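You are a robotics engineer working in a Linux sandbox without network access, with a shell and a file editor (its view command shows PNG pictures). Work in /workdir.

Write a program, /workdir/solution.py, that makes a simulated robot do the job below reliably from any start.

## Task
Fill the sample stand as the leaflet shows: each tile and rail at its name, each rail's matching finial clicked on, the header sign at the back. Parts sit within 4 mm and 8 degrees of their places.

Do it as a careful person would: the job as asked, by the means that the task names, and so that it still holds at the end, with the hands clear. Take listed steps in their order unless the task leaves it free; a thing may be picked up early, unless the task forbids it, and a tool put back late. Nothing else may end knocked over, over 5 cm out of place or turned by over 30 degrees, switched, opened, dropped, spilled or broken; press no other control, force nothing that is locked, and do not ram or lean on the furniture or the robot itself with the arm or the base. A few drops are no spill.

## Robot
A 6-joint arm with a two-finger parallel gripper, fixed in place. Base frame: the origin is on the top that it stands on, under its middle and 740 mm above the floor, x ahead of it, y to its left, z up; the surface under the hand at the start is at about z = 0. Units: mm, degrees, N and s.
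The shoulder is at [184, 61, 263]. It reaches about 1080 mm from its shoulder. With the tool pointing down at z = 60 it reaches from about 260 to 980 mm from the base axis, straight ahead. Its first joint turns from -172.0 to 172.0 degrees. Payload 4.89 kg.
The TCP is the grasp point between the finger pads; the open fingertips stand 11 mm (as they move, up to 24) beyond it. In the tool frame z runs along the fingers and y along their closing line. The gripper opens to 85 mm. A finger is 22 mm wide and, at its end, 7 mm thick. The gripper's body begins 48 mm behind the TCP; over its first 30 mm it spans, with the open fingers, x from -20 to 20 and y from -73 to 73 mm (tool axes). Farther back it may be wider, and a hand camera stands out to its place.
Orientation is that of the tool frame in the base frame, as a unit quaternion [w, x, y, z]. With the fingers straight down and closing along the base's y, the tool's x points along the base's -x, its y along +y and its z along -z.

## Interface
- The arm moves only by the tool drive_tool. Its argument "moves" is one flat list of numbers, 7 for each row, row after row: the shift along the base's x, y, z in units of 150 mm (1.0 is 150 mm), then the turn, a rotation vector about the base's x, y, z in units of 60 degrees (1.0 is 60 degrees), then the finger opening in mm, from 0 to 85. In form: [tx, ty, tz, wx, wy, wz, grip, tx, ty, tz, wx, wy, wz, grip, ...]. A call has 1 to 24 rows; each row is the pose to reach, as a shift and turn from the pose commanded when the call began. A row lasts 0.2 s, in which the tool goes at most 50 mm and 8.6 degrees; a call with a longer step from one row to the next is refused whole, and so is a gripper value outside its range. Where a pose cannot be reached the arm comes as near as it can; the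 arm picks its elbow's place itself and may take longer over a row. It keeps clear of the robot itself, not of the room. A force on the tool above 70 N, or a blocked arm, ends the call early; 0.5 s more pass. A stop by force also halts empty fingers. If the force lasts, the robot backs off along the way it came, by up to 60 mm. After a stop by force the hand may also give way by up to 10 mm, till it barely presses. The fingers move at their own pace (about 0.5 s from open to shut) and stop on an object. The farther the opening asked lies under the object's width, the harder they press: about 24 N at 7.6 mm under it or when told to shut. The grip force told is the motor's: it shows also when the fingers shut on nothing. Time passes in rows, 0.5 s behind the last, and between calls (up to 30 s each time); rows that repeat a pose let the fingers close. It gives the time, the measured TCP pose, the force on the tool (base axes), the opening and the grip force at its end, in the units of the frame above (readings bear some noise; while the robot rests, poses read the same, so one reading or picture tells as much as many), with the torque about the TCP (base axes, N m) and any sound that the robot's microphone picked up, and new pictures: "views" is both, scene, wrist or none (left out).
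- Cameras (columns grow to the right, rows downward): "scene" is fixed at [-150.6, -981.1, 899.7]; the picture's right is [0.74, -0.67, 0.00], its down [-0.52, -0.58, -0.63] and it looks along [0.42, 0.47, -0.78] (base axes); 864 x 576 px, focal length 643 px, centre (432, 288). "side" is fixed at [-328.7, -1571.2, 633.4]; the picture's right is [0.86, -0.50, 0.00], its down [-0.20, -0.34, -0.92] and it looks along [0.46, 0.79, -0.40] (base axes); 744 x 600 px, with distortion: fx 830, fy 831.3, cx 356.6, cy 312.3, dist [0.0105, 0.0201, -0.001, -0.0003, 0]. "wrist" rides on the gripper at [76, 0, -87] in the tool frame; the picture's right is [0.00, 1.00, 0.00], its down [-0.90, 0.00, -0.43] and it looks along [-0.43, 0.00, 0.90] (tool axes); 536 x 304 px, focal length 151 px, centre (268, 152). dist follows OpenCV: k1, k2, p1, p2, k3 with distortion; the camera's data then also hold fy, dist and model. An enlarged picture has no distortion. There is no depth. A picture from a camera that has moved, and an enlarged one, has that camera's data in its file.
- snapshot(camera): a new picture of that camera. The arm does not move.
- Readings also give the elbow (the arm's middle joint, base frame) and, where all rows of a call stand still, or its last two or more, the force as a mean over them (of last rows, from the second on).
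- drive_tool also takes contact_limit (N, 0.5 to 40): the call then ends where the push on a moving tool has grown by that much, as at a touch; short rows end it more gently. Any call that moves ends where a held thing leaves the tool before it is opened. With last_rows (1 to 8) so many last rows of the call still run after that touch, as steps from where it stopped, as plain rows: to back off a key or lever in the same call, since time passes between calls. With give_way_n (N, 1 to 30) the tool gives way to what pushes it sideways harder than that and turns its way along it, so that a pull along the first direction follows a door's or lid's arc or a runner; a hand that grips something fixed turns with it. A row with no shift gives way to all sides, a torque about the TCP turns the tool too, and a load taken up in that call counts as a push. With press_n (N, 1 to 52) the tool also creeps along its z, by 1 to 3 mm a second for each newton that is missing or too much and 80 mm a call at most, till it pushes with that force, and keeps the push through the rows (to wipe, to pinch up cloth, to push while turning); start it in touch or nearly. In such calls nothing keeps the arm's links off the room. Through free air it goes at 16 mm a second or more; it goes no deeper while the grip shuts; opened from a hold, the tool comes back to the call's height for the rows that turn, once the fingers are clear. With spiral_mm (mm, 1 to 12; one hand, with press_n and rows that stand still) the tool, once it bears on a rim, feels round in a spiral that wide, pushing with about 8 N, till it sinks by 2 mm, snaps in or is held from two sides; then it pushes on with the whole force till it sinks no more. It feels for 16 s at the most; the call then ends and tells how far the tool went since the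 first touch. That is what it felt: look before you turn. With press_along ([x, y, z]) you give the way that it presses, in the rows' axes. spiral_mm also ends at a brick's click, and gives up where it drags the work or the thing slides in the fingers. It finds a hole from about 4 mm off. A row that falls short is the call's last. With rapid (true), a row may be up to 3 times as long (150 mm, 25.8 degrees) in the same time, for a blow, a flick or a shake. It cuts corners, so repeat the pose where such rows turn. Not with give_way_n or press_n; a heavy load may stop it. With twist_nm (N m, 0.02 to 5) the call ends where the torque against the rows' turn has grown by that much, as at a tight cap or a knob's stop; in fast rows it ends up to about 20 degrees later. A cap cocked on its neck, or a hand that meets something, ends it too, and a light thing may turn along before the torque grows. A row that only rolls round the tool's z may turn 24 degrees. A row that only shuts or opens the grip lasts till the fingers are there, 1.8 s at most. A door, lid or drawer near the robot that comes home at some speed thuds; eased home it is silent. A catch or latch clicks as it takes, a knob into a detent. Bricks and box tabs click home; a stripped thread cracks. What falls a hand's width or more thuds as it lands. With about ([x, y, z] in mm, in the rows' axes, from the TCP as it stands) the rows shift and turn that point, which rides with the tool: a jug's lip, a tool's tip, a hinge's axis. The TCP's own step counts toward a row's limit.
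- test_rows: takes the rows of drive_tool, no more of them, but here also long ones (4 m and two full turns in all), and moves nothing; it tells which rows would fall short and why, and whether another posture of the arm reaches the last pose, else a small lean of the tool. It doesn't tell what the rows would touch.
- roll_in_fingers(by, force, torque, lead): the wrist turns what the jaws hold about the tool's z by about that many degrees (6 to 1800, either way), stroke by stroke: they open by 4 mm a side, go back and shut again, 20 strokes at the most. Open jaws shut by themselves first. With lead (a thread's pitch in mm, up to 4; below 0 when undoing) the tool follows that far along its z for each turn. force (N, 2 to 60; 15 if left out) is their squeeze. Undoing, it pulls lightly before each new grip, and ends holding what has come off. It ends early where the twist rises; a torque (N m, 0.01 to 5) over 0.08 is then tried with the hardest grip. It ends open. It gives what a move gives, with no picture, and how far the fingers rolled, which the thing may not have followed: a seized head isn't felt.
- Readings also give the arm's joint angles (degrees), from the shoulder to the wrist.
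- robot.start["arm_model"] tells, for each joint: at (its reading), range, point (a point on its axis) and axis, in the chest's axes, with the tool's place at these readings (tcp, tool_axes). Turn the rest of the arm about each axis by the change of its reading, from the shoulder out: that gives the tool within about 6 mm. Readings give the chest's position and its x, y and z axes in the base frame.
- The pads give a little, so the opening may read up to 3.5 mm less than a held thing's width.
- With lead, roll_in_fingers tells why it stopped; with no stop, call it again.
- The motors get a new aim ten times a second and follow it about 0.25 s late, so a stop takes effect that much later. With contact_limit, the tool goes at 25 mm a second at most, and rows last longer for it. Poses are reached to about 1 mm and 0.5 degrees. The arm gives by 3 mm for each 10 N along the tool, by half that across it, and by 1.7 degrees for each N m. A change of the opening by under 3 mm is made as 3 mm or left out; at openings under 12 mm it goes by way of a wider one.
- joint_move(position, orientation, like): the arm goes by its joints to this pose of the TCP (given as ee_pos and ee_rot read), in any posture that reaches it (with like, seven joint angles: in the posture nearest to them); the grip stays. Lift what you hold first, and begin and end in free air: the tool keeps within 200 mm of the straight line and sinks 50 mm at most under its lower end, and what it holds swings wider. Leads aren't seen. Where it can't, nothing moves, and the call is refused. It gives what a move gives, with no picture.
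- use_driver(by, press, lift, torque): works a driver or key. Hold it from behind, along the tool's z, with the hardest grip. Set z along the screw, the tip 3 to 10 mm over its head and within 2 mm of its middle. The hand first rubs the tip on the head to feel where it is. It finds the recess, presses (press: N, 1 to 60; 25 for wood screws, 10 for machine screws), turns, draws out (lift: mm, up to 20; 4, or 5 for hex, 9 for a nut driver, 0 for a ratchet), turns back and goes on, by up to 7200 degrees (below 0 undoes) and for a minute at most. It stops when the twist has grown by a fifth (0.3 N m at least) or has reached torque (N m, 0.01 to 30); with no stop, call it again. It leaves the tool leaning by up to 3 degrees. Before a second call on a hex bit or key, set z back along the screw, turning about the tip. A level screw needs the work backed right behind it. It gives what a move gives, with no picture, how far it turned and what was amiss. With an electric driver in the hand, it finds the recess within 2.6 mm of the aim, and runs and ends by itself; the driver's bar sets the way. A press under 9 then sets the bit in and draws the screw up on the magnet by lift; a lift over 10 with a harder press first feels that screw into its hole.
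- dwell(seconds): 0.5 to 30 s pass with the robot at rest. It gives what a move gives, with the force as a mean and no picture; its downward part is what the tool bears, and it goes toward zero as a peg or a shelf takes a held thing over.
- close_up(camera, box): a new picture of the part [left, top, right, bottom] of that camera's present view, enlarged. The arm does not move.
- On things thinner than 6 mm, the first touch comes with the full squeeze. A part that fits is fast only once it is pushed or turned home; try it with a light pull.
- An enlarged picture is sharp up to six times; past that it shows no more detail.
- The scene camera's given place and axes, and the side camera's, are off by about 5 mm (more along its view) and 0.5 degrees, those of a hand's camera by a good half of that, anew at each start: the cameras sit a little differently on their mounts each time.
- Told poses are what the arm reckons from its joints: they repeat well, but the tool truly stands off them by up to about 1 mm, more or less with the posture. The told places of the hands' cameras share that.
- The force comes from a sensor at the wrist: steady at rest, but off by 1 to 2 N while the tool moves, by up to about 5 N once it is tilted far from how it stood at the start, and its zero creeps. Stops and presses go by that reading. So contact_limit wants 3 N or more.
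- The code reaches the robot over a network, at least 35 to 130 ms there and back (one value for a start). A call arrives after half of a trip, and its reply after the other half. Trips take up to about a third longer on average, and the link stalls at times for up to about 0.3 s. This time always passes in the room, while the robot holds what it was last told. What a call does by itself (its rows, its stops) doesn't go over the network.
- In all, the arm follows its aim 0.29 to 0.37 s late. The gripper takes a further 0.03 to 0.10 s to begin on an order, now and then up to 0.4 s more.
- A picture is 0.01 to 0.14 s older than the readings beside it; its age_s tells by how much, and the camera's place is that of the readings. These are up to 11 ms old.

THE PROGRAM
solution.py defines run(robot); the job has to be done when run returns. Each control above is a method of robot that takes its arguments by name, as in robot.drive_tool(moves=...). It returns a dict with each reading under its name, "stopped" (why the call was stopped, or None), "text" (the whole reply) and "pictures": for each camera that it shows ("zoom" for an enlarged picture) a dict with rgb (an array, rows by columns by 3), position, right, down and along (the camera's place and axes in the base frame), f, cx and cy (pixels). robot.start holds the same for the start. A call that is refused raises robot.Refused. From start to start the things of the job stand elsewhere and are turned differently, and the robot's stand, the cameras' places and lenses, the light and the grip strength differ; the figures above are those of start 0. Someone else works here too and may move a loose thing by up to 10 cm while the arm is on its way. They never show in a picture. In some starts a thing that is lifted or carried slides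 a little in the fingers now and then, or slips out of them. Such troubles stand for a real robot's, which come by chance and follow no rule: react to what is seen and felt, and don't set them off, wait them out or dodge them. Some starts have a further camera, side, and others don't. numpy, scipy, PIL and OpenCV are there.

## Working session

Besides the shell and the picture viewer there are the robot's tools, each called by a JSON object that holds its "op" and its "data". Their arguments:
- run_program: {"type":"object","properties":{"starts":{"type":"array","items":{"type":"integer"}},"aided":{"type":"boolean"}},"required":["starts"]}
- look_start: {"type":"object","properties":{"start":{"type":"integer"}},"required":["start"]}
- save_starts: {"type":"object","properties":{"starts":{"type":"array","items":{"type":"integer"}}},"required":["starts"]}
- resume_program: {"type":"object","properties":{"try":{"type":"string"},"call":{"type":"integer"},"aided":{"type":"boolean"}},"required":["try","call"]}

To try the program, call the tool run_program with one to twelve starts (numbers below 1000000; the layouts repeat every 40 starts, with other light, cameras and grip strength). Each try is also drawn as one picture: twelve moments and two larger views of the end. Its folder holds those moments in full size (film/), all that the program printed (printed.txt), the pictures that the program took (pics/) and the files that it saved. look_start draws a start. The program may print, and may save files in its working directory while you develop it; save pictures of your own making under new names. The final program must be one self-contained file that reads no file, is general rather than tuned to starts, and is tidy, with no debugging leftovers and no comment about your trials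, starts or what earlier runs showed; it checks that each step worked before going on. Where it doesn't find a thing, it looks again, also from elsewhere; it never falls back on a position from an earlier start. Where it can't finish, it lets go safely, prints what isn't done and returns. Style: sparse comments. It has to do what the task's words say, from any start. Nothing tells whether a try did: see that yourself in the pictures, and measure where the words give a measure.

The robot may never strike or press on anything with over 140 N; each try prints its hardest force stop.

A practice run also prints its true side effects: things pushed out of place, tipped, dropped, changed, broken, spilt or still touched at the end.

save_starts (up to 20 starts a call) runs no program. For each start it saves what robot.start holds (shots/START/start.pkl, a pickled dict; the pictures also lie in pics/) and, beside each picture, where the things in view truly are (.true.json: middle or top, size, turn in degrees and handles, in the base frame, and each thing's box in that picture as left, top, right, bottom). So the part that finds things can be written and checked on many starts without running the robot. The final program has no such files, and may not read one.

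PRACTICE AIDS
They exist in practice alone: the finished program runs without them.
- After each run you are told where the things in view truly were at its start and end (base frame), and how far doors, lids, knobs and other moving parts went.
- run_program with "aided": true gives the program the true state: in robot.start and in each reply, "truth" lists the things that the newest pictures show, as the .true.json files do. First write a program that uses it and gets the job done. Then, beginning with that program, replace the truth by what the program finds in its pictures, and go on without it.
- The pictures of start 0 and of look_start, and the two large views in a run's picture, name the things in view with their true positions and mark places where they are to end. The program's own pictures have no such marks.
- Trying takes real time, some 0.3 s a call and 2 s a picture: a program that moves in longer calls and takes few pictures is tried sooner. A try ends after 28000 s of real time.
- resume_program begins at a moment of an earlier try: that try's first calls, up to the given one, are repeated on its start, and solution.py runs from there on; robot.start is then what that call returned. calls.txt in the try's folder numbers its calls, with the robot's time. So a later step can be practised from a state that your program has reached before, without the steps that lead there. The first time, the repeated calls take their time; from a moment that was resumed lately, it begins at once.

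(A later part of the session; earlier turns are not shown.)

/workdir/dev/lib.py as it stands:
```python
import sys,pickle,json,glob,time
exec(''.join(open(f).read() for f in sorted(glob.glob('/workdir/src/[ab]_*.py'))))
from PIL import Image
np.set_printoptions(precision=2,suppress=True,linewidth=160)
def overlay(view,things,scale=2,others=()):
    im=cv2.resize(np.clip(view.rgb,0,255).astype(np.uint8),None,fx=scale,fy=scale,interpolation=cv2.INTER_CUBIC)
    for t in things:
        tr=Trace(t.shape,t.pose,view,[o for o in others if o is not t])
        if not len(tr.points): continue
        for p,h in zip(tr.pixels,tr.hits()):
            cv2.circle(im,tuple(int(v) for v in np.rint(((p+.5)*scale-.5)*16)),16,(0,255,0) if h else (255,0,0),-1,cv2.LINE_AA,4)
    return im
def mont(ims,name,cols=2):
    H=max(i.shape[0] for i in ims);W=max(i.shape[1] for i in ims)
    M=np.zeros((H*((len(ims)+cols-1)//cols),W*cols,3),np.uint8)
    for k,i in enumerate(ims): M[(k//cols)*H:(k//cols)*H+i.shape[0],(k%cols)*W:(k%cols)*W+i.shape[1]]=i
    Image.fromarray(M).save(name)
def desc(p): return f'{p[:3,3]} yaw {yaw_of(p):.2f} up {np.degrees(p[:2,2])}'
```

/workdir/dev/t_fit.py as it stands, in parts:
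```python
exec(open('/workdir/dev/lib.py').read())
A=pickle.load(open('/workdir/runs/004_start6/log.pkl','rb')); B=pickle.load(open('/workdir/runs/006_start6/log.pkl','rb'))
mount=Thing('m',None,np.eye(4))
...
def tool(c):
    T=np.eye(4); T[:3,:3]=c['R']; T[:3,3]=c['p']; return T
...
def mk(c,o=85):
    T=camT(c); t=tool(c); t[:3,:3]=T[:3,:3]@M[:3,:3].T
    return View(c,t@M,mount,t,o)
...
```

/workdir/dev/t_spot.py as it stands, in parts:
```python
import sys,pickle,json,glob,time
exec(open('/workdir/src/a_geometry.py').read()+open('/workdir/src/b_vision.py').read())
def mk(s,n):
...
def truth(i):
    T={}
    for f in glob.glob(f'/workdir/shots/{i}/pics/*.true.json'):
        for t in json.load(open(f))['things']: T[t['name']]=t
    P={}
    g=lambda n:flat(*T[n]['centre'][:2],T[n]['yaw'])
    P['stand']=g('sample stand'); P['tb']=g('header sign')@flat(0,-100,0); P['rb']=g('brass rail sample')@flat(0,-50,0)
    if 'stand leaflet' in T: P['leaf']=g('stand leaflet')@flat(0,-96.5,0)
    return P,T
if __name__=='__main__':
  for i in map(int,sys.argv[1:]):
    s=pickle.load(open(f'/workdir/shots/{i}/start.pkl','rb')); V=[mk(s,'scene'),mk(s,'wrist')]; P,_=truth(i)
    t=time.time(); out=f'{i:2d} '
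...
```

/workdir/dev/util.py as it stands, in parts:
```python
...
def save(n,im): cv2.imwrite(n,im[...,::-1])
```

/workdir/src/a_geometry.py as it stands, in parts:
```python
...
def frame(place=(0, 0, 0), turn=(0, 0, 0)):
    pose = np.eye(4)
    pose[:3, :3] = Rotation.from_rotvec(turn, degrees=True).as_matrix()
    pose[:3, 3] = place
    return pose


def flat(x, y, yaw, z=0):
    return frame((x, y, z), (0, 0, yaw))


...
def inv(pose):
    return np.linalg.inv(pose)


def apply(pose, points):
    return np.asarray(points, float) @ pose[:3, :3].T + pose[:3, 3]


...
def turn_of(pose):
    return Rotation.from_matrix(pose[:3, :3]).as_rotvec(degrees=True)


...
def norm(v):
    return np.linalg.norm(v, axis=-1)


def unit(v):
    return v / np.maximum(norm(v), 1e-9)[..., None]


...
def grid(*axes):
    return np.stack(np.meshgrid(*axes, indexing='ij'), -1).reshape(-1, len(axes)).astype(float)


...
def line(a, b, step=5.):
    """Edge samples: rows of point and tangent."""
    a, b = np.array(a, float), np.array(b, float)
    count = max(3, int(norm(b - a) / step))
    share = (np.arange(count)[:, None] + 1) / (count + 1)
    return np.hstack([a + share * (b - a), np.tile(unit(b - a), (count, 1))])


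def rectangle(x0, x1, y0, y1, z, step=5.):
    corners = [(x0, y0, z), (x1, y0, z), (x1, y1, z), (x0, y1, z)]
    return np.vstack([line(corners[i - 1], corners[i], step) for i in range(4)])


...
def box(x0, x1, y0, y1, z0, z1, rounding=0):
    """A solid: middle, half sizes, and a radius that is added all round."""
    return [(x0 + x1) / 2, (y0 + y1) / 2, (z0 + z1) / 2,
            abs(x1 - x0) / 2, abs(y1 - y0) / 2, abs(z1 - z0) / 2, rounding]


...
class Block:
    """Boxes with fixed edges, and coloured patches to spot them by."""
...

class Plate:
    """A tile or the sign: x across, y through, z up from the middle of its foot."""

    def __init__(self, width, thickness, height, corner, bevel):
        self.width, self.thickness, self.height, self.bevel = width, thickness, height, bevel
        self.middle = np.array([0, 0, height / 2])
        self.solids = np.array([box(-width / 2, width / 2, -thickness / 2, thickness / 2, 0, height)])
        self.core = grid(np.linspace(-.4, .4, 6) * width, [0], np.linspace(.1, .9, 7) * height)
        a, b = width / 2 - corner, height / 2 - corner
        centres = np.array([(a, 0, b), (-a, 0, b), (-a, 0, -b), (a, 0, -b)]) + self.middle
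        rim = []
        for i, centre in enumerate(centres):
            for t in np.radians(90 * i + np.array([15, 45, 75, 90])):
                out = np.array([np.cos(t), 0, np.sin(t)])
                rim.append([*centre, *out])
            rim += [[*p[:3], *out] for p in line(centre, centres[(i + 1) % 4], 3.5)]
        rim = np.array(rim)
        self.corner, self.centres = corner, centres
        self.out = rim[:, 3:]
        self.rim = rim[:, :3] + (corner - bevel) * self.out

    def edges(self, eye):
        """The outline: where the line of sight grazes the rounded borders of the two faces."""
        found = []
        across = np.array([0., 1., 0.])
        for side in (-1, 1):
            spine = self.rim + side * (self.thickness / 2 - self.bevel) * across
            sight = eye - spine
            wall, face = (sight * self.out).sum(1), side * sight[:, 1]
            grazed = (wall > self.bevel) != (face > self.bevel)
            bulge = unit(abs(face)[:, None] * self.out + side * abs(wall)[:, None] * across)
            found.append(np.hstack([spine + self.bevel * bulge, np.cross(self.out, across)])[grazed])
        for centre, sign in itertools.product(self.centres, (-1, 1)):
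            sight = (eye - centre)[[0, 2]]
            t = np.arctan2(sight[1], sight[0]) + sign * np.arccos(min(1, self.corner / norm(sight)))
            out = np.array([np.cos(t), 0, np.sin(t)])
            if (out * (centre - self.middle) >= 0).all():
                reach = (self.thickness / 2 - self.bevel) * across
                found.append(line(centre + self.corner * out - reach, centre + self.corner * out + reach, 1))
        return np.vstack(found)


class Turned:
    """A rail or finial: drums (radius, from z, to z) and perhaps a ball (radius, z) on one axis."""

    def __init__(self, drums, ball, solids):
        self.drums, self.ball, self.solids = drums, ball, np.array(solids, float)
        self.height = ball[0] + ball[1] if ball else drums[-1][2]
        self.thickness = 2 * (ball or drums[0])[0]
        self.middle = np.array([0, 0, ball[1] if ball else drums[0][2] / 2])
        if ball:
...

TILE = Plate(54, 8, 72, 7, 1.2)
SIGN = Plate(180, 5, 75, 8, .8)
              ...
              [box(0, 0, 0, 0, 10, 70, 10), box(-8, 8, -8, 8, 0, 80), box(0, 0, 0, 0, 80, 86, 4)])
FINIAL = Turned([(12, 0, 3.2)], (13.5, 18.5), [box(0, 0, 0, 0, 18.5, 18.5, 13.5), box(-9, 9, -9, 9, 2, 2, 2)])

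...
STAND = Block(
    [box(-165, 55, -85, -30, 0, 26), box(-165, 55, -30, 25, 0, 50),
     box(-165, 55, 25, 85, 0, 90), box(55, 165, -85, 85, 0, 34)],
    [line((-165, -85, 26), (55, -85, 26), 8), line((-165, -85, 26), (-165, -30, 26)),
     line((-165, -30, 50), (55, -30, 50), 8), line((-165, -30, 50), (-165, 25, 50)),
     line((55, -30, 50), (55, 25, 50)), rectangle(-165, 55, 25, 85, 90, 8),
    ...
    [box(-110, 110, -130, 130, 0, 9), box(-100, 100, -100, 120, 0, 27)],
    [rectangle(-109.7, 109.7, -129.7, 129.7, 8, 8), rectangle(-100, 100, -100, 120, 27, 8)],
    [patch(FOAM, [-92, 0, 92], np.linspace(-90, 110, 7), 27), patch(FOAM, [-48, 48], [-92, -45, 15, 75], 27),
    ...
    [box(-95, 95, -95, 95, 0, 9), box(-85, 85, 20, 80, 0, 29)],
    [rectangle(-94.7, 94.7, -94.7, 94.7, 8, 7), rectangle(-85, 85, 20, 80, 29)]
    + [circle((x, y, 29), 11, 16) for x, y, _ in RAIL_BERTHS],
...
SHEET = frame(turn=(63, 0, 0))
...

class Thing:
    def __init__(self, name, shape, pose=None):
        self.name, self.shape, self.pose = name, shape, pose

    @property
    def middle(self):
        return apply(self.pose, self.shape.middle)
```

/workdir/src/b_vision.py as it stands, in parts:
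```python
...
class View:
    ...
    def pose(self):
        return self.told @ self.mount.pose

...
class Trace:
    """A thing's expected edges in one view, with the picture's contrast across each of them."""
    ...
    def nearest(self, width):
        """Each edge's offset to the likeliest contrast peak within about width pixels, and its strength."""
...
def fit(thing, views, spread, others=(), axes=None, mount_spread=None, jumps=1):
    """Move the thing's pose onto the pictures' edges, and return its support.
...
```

View /tmp/o.png

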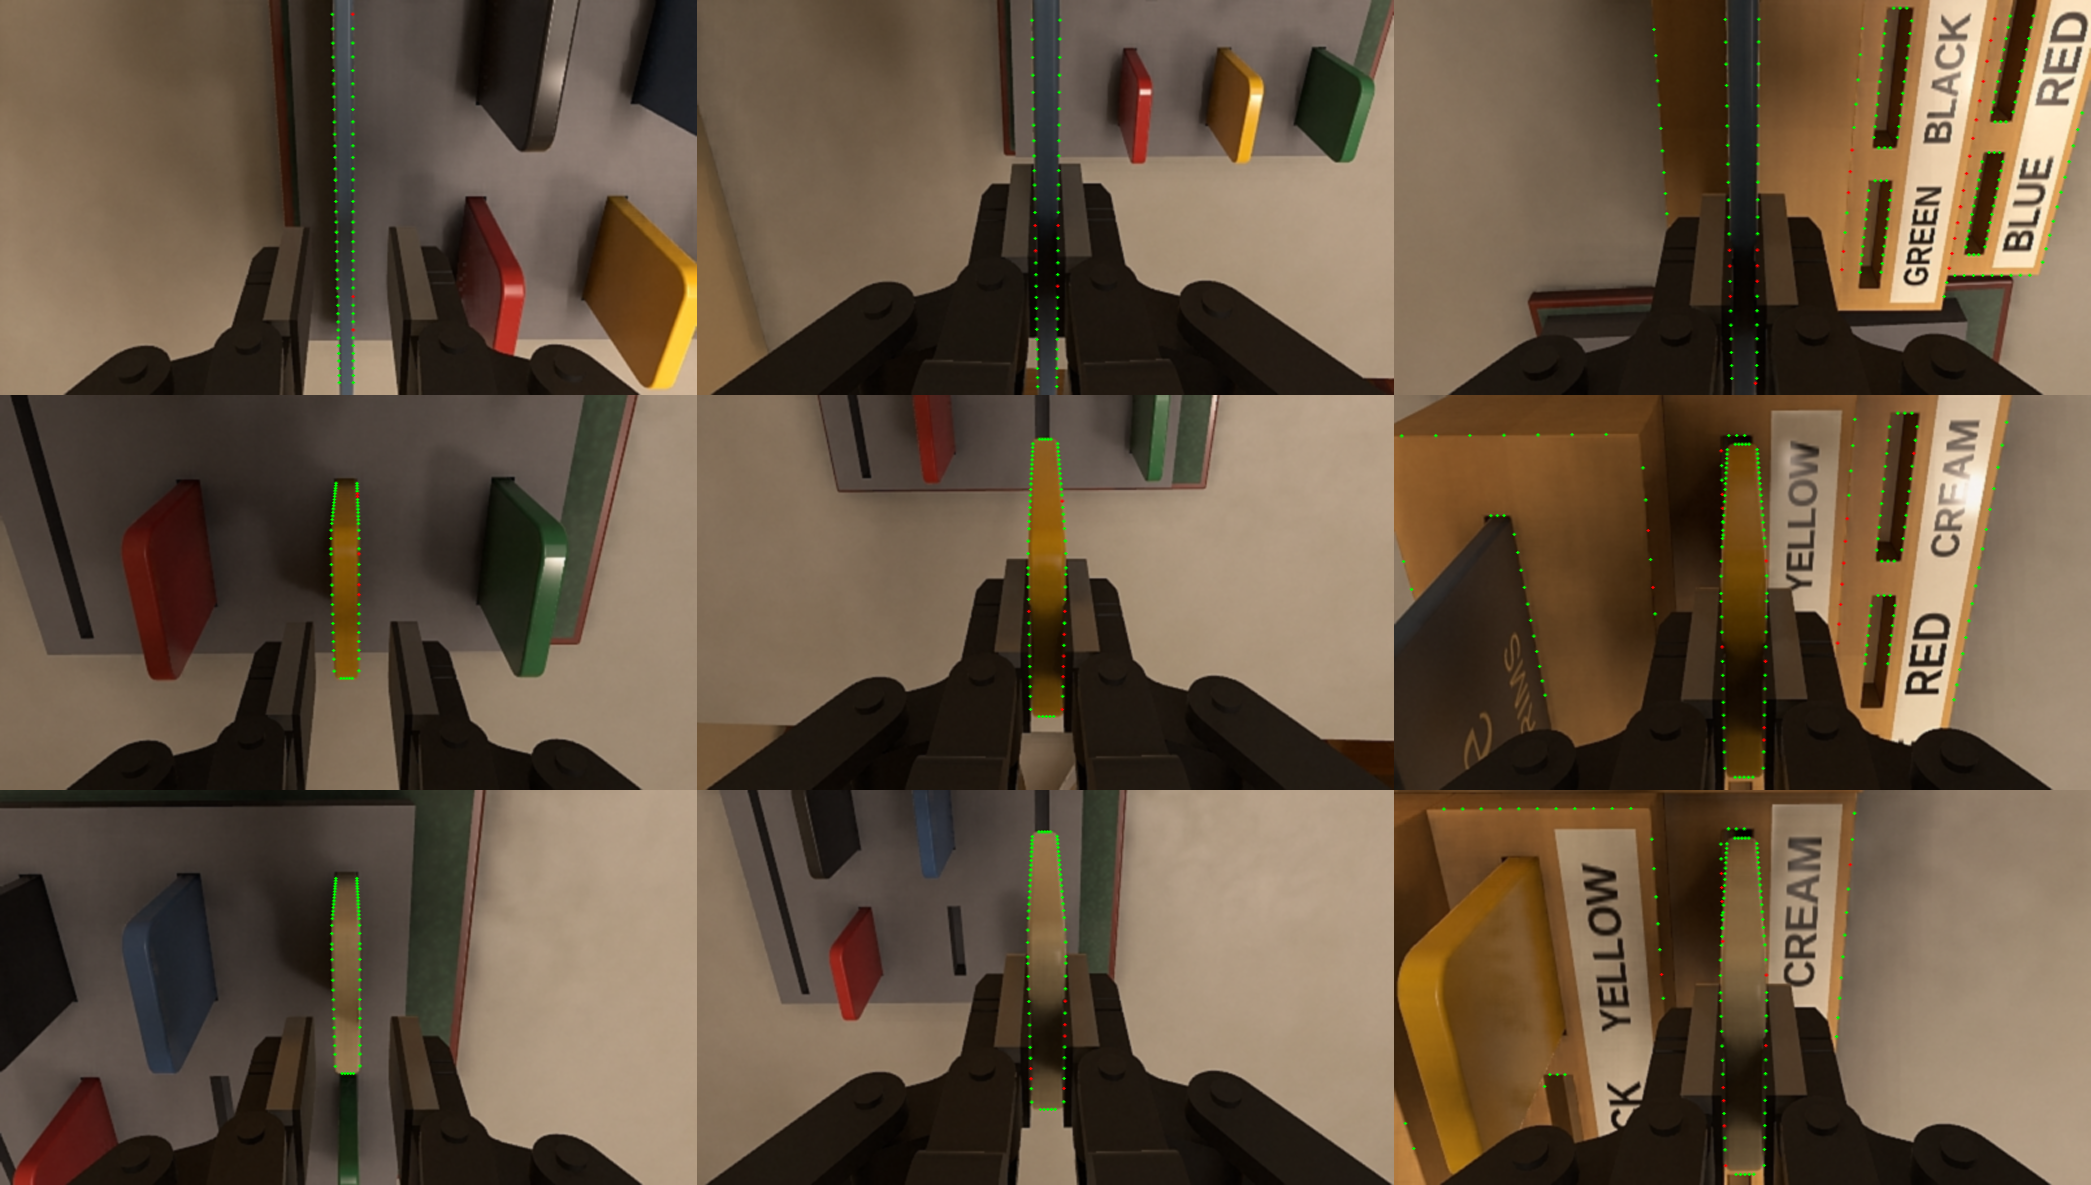

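View /tmp/o2.png

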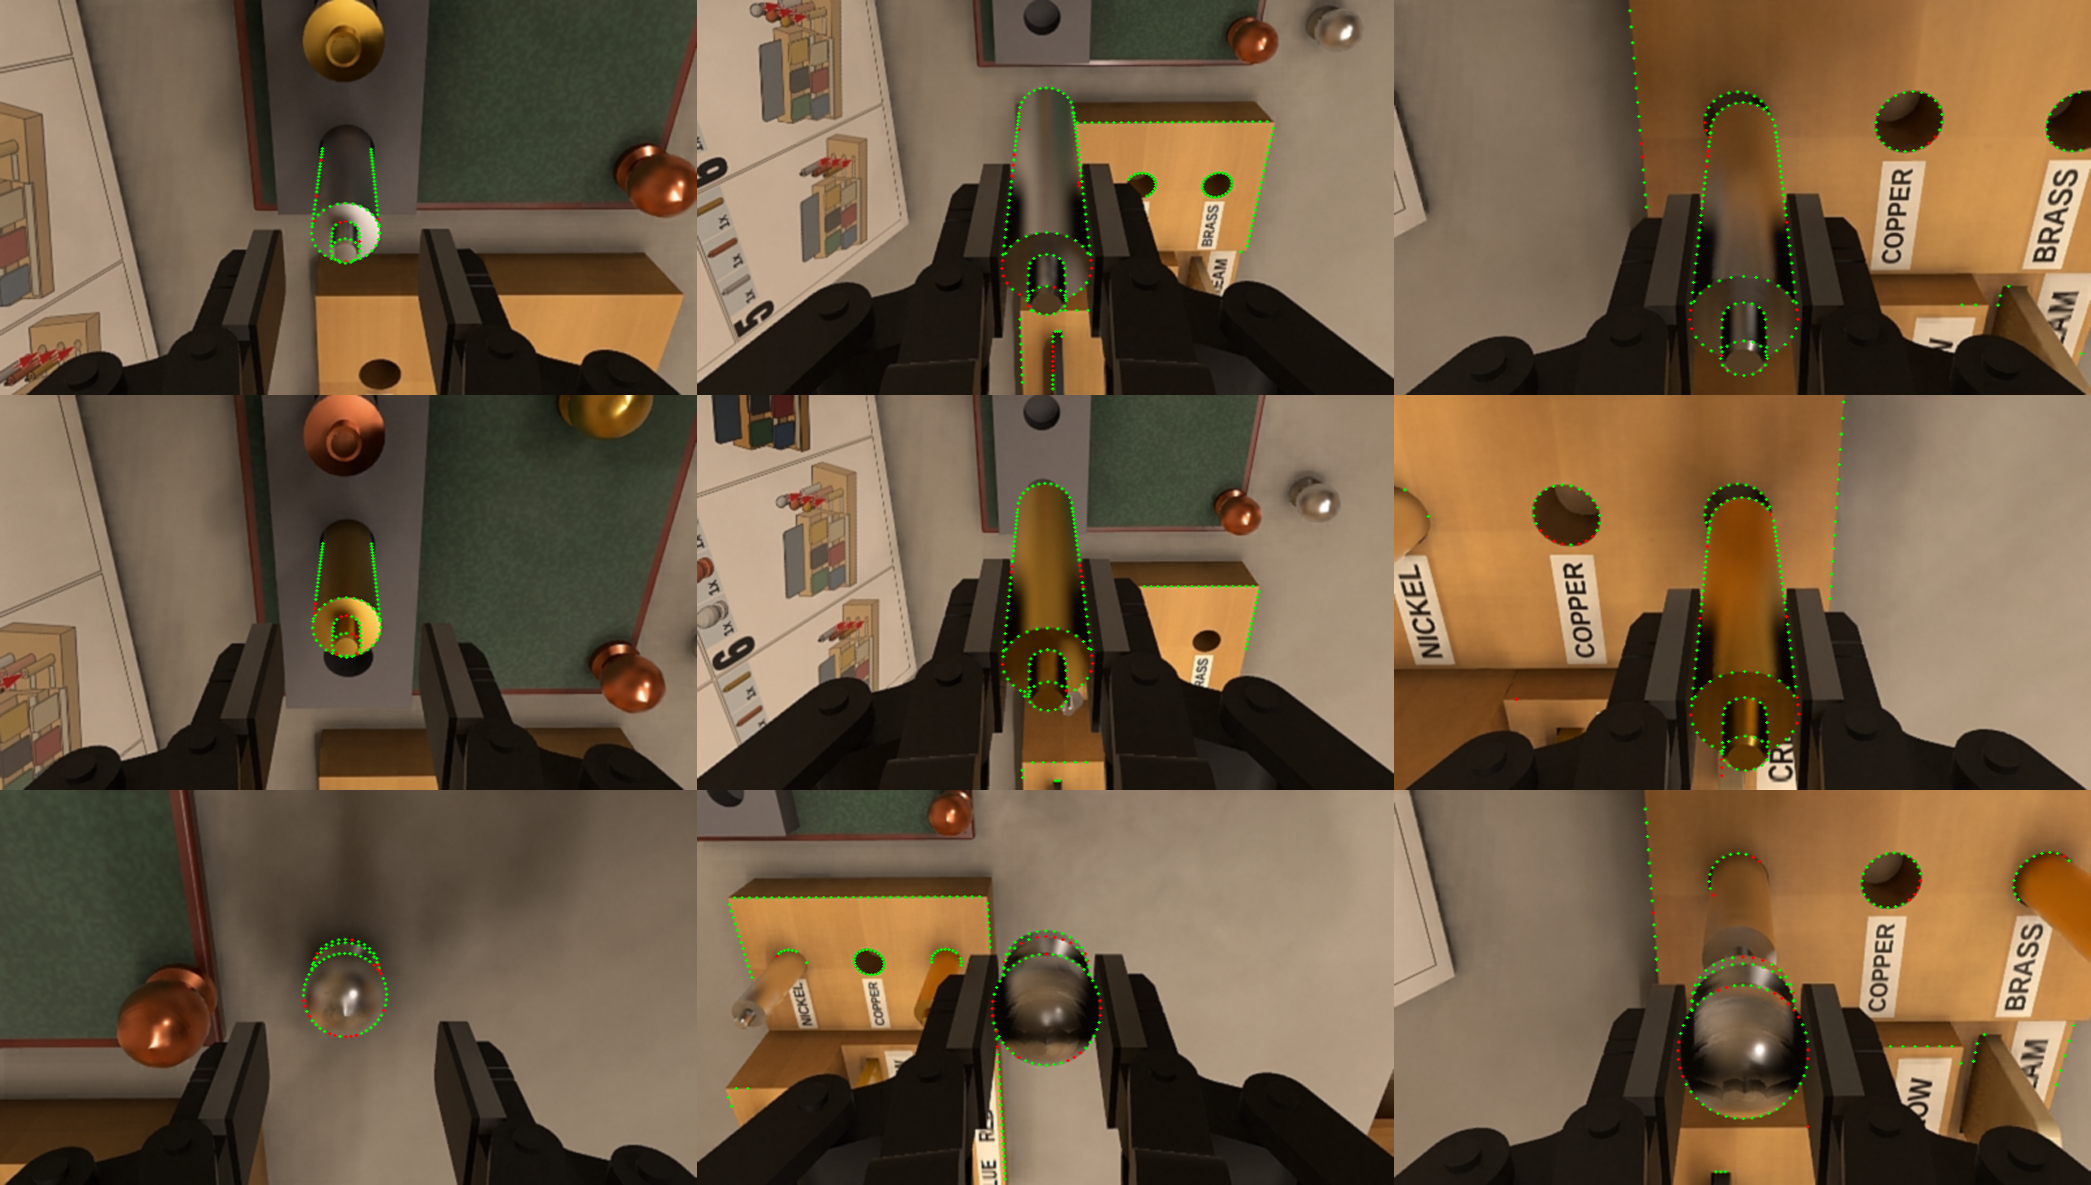

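```bash
cd /workdir; grep -o "stopped in row 7.*" runs/006_start6/printed.txt | head -1 | cut -c1-400; cat > dev/t_fit4.py <<'EOF'
__name__='x'
exec(open('/workdir/dev/t_fit.py').read())
stand=Thing('s',STAND,flat(520,-300,180)); V=[mk(c) for c in A]
fit(stand,V[:8],[3,3,.7,.15,.15,1],mount_spread=[2,2,3,.35,.35,.35],jumps=2)
tb=Thing('tb',TILE_BOARD,flat(818.4,-340.3,182.8))
def res(t,views,others):
    o=[]
    for v in views:
        tr=Trace(t.shape,t.pose,v,others); off,s=tr.nearest(np.full(len(tr.points),2.)); o+=list(np.minimum(abs(off/tr.scale),.6)[s>.3])
    return np.mean(o)
for corner in (6,7,8,9,10):
  for bevel in (.5,1,1.5,2,2.5):
    sh=Plate(54,8,72,corner,bevel); r=[];zs=[]
    for b,vs in ((0,[5]),(2,[5,0]),(1,[0,5]),(4,[10]),(5,[10,0])):
        t=Thing('t',sh,tb.pose@frame(TILE_BERTHS[b])); views=[mk(B[i],20) for i in vs]
        fit(t,views,[1,1,1,1,1,1],[tb]); r.append(res(t,views,[tb])); zs.append(t.pose[2,3])
    t=Thing('t',sh); v=mk(B[11],8); t.pose=v.tool@frame((0,0,74),(0,180,0)); fit(t,[v],[1.5,.5,1.5,1,2,1]); h=inv(v.tool)@t.pose
    print(corner,bevel,round(np.mean(r),3),np.mean(zs).round(2),h[:3,3],np.degrees(h[0,2]).round(2))
EOF
python3 dev/t_fit4.py | tail -n +14
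python3 - <<'EOF'
import pickle,cv2,numpy as np
from PIL import Image
B=pickle.load(open('/workdir/runs/006_start6/log.pkl','rb'))
ims=[B[25]['rgb'][120:260,60:340],B[20]['rgb'][0:140,180:460],B[35]['rgb'][148:428,150:710][::2,::2],B[36]['rgb'][160:440,100:660][::2,::2]]
ims=[cv2.resize(i,None,fx=3.5,fy=3.5,interpolation=cv2.INTER_CUBIC) for i in ims]
Image.fromarray(np.vstack([np.hstack(ims[:2]),np.hstack(ims[2:])])).save('/tmp/o.png')
EOF
```

```text
stopped in row 7: the force on the tool changed by as much as was asked; the commanded pose now lies on the row's line, as far along as the tool got {'stopped in row 7': "the force on the tool changed by as much as was asked; the commanded pose now lies on the row's line, as far along as the tool got"}
6 0.5 0.133 10.23 [ 1.41 -0.3  73.81] -1.04
6 1 0.126 10.55 [ 1.42 -0.3  73.59] -0.73
6 1.5 0.137 10.82 [ 1.42 -0.29 73.42] -0.46
6 2 0.163 11.23 [ 1.41 -0.27 73.26] -0.19
6 2.5 0.184 11.57 [ 1.41 -0.28 73.12] 0.05
7 0.5 0.104 10.45 [ 2.04 -0.3  73.16] -1.76
7 1 0.093 10.68 [ 2.04 -0.28 72.98] -1.47
7 1.5 0.11 10.91 [ 2.04 -0.27 72.82] -1.25
7 2 0.14 11.26 [ 2.   -0.29 72.72] -0.99
7 2.5 0.167 11.62 [ 2.   -0.28 72.56] -0.74
8 0.5 0.107 10.71 [ 2.71 -0.27 72.52] -2.55
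8 1 0.072 10.96 [ 2.7  -0.24 72.35] -2.28
8 1.5 0.083 11.15 [ 2.68 -0.26 72.22] -2.03
8 2 0.116 11.35 [ 2.65 -0.28 72.11] -1.78
8 2.5 0.155 11.77 [ 1.63 -0.32 73.97] 0.19
9 0.5 0.128 11.0 [ 2.31 -0.32 74.14] -1.78
9 1 0.097 11.29 [ 2.3  -0.36 73.95] -1.47
9 1.5 0.081 11.58 [ 2.27 -0.34 73.81] -1.15
9 2 0.116 11.67 [ 2.23 -0.33 73.66] -0.85
9 2.5 0.149 11.77 [ 2.2  -0.31 73.51] -0.55
10 0.5 0.162 11.18 [-0.26 -0.26 72.34] 0.13
10 1 0.127 11.33 [ 1.76 -0.07 75.73] -0.39
10 1.5 0.104 11.72 [ 2.17 -0.08 74.75] -0.82
10 2 0.104 12.0 [ 1.91 -0.27 75.06] -0.2
10 2.5 0.138 11.99 [ 2.13 -0.07 74.27] -0.14
```

View /tmp/o.png

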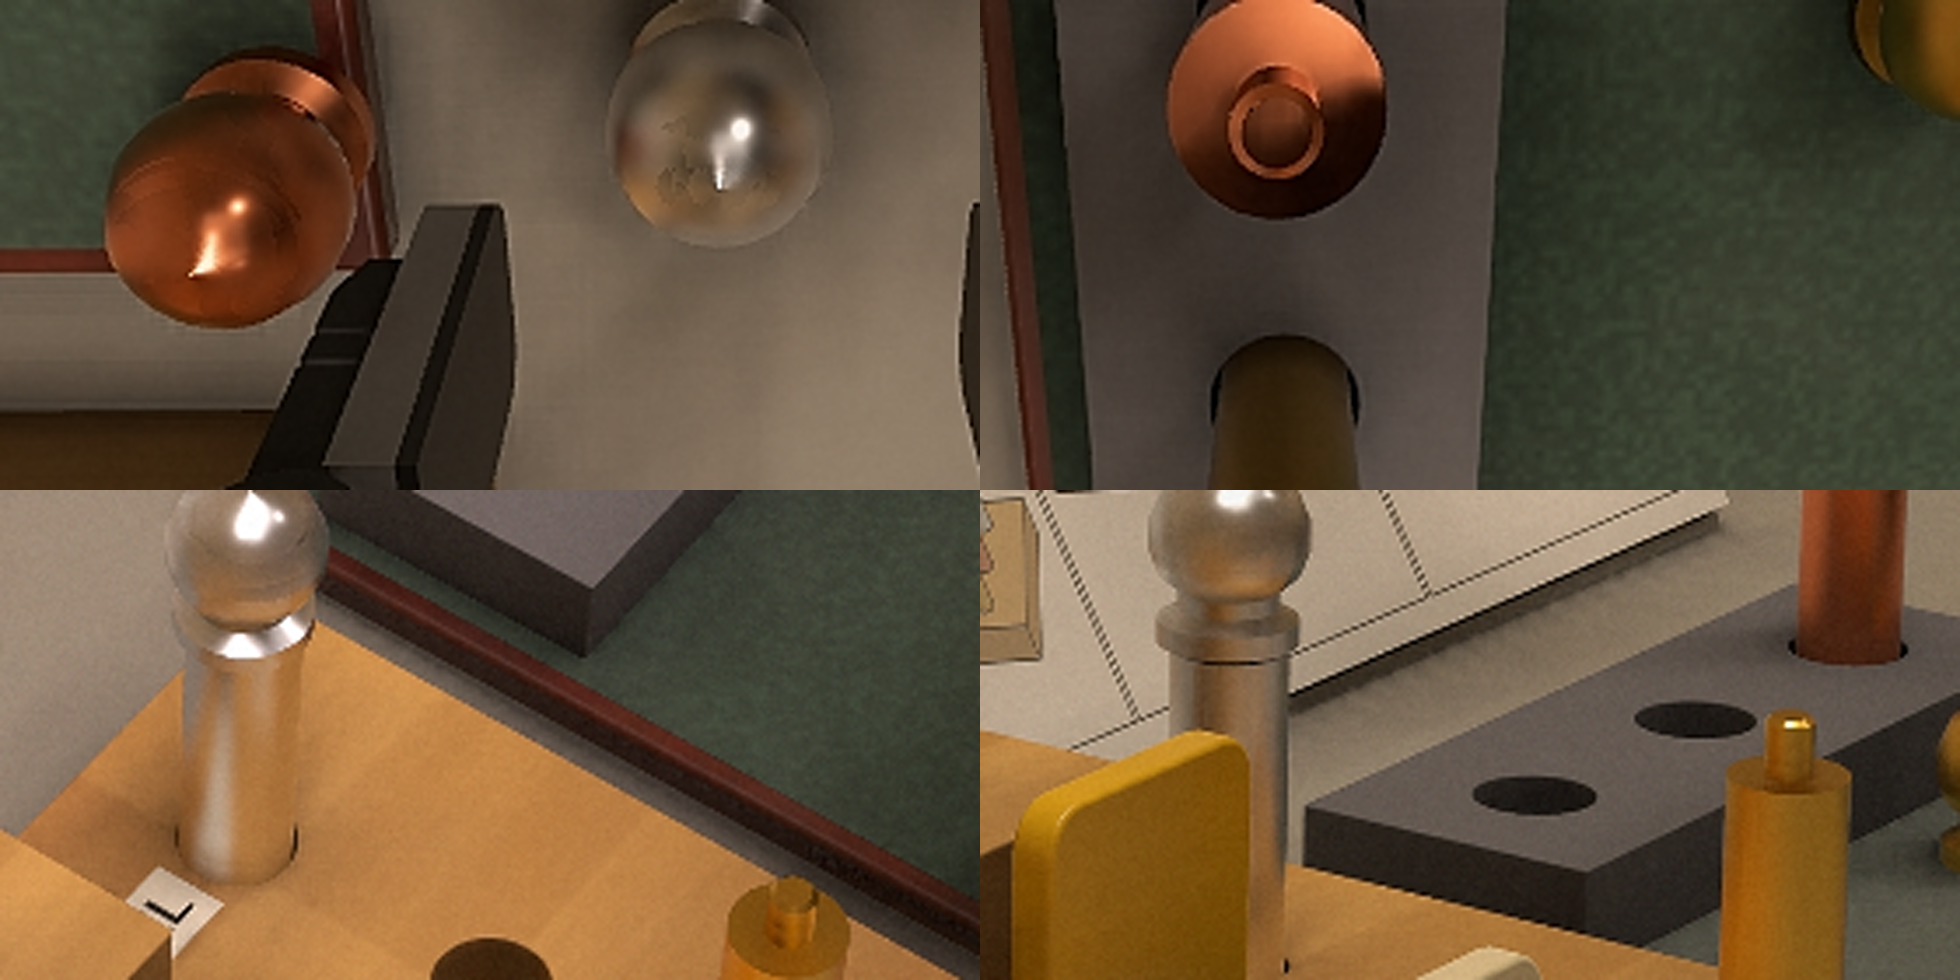

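```bash
cd /workdir; python3 - <<'EOF'
import pickle,cv2,numpy as np
from PIL import Image
B=pickle.load(open('/workdir/runs/006_start6/log.pkl','rb'))
Image.fromarray(np.vstack([np.hstack([B[3]['rgb'],B[8]['rgb']]),np.hstack([B[13]['rgb'],B[18]['rgb']])])).save('/tmp/o.png')
EOF
```

```text
(no output)
```

View /tmp/o.png

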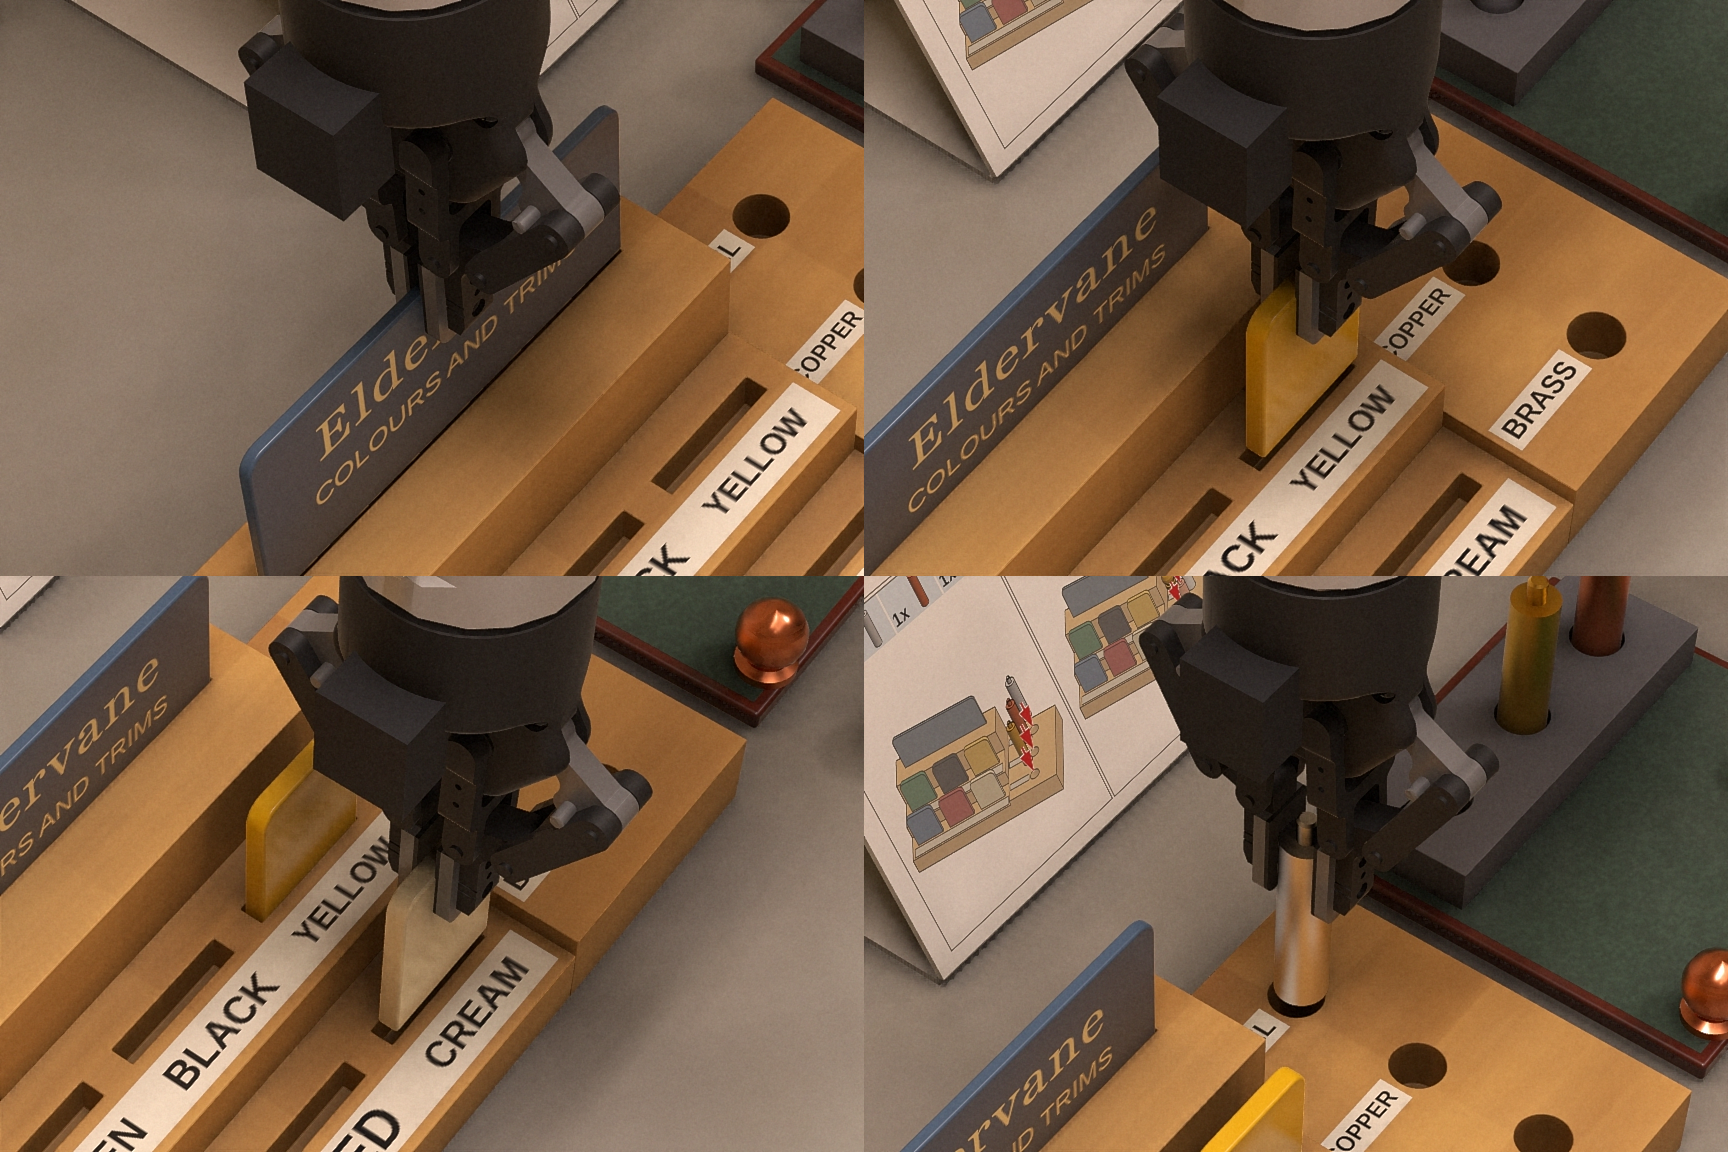

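```bash
cd /workdir; python3 - <<'EOF'
import re
s=open('src/a_geometry.py').read()
a=s.index('class Plate:'); b=s.index('class Turned:')
s=s[:a]+'''class Plate:
    """A tile or the sign: x across, y through, z up from the middle of its foot; the top corners are round."""

    def __init__(self, width, thickness, height, corner, bevel):
        self.width, self.thickness, self.height, self.bevel = width, thickness, height, bevel
        self.middle = np.array([0, 0, height / 2])
        self.solids = np.array([box(-width / 2, width / 2, -thickness / 2, thickness / 2, 0, height)])
        self.core = grid(np.linspace(-.4, .4, 6) * width, [0], np.linspace(.1, .9, 7) * height)
        self.corners = [(self.middle + [x * (width / 2 - r), 0, z * (height / 2 - r)], r)
                        for x, z, r in ((1, 1, corner), (-1, 1, corner), (-1, -1, bevel), (1, -1, bevel))]
        rim = []
        for i, (centre, r) in enumerate(self.corners):
            for t in np.radians(90 * i + np.array([15, 45, 75, 90])):
                out = np.array([np.cos(t), 0, np.sin(t)])
                rim.append([*centre + (r - bevel) * out, *out])
            following, next_r = self.corners[(i + 1) % 4]
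            rim += [[*p[:3], *out] for p in line(rim[-1][:3], following + (next_r - bevel) * out, 3.5)]
        self.rim, self.out = np.hsplit(np.array(rim), 2)

    def edges(self, eye):
        """The outline: where the line of sight grazes the rounded borders of the two faces."""
        found = []
        across = np.array([0., 1., 0.])
        reach = (self.thickness / 2 - self.bevel) * across
        for side in (-1, 1):
            spine = self.rim + side * reach
            sight = eye - spine
            wall, face = (sight * self.out).sum(1), side * sight[:, 1]
            grazed = (wall > self.bevel) != (face > self.bevel)
            bulge = unit(abs(face)[:, None] * self.out + side * abs(wall)[:, None] * across)
            found.append(np.hstack([spine + self.bevel * bulge, np.cross(self.out, across)])[grazed])
        for (centre, r), sign in itertools.product(self.corners, (-1, 1)):
            sight = (eye - centre)[[0, 2]]
            t = np.arctan2(sight[1], sight[0]) + sign * np.arccos(min(1, r / norm(sight)))
            out = np.array([np.cos(t), 0, np.sin(t)])
            if (out * (centre - self.middle) >= 0).all():
                found.append(line(centre + r * out - reach, centre + r * out + reach, .7))
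        return np.vstack(found)


'''+s[b:]
s=s.replace('Plate(54, 8, 72, 7, 1.2)','Plate(54, 8, 72, 8, 1.1)').replace('Turned([(12, 0, 3.2)]','Turned([(12, .3, 3.6)]')
s=s.replace('rectangle(-109.7, 109.7, -129.7, 129.7, 8, 8)','rectangle(-110, 110, -130, 130, 8.8, 8)').replace('rectangle(-94.7, 94.7, -94.7, 94.7, 8, 7)','rectangle(-95, 95, -95, 95, 8.8, 7)')
a=s.index('class Thing:')
s=s[:a]+'''class Thing:
    """Something with a pose; it rides along with its holder, if it has one."""

    def __init__(self, name, shape, local=None, holder=None):
        self.name, self.shape, self.local, self.holder = name, shape, local, holder

    @property
    def pose(self):
        return self.holder.pose @ self.local if self.holder else self.local

    @pose.setter
    def pose(self, pose):
        self.local = inv(self.holder.pose) @ pose if self.holder else pose

    @property
    def middle(self):
        return apply(self.pose, self.shape.middle)

    def attach(self, holder):
        pose, self.holder = self.pose, holder
        self.pose = pose
'''
open('src/a_geometry.py','w').write(s)
EOF
python3 dev/t_fit3.py | tail -n +14 | head -12
cat > dev/t_leaf.py <<'EOF'
exec(open('/workdir/dev/lib.py').read())
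src=open('/workdir/dev/t_spot.py').read(); exec(src[src.index('def mk'):src.index('if __name')])
ims=[]
for i in (0,6,7,13):
    s=pickle.load(open(f'/workdir/shots/{i}/start.pkl','rb')); P,T=truth(i); print(T['stand leaflet'])
    sh=Block([box(0,1,0,1,0,1)],[np.hstack([apply(SHEET,l[:,:3]),l[:,3:]@SHEET[:3,:3].T]) for l in [rectangle(-210,210,0,297,0,10)]]+[rectangle(-210,210,0,193,0,20)])
    v=mk(s,'scene'); st=Thing('s',STAND,P['stand']); print(fit(st,[v],np.zeros(6),mount_spread=[4,4,6,.4,.4,.4],jumps=2),v.mount.pose[:3,3],turn_of(v.mount.pose))
    ims.append(overlay(v,[st,Thing('l',sh,P['leaf'])],1.2))
mont(ims,'/tmp/o.png')
EOF
python3 dev/t_leaf.py
```

```text
0 hover 0.91 [0.04 0.13 0.02] yaw 0.03 up [-0.06  0.04]
  held 0.87 [-0.96 -0.05 73.54] [0.34 0.16] [1.   0.   0.01]
  held 0.79 [-1.1  -0.04 73.84] [0.55 0.11] [1.   0.   0.01]
  stand 0.85 [ 519.86 -299.51    0.19] yaw 179.94 up [-0.    0.02] part [-54.81  59.66  95.55] yaw 0.11 up [ 0.54 -0.05]
1 hover 0.91 [-0.33 -0.32 -0.  ] yaw 0.00 up [0.06 0.16]
  held 0.89 [-0.67 -0.06 73.56] [-0.56  0.28] [ 1.   -0.   -0.01]
  held 0.9 [-0.57 -0.12 72.96] [0.15 0.09] [1.   0.01 0.  ]
  stand 0.85 [ 519.74 -299.46    0.06] yaw 179.98 up [0.   0.05] part [15.35  2.56 56.58] yaw -0.37 up [0.09 0.15]
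2 hover 0.93 [-0.34 -0.44  0.12] yaw 0.22 up [ 0.06 -0.06]
  held 0.89 [ 0.14 -0.11 73.05] [0.16 0.34] [ 1. -0.  0.]
  held 0.87 [ 0.37 -0.   72.03] [-0.27  0.17] [ 1. -0. -0.]
  stand 0.81 [ 519.71 -299.94    0.1 ] yaw 179.98 up [-0.01  0.04] part [ 15.7  -52.68  34.02] yaw 0.24 up [-0.12 -0.15]Traceback (most recent call last):
  File "/workdir/dev/t_leaf.py", line 5, in <module>
    s=pickle.load(open(f'/workdir/shots/{i}/start.pkl','rb')); P,T=truth(i); print(T['stand leaflet'])
                                                                                   ~^^^^^^^^^^^^^^^^^
KeyError: 'stand leaflet'
```

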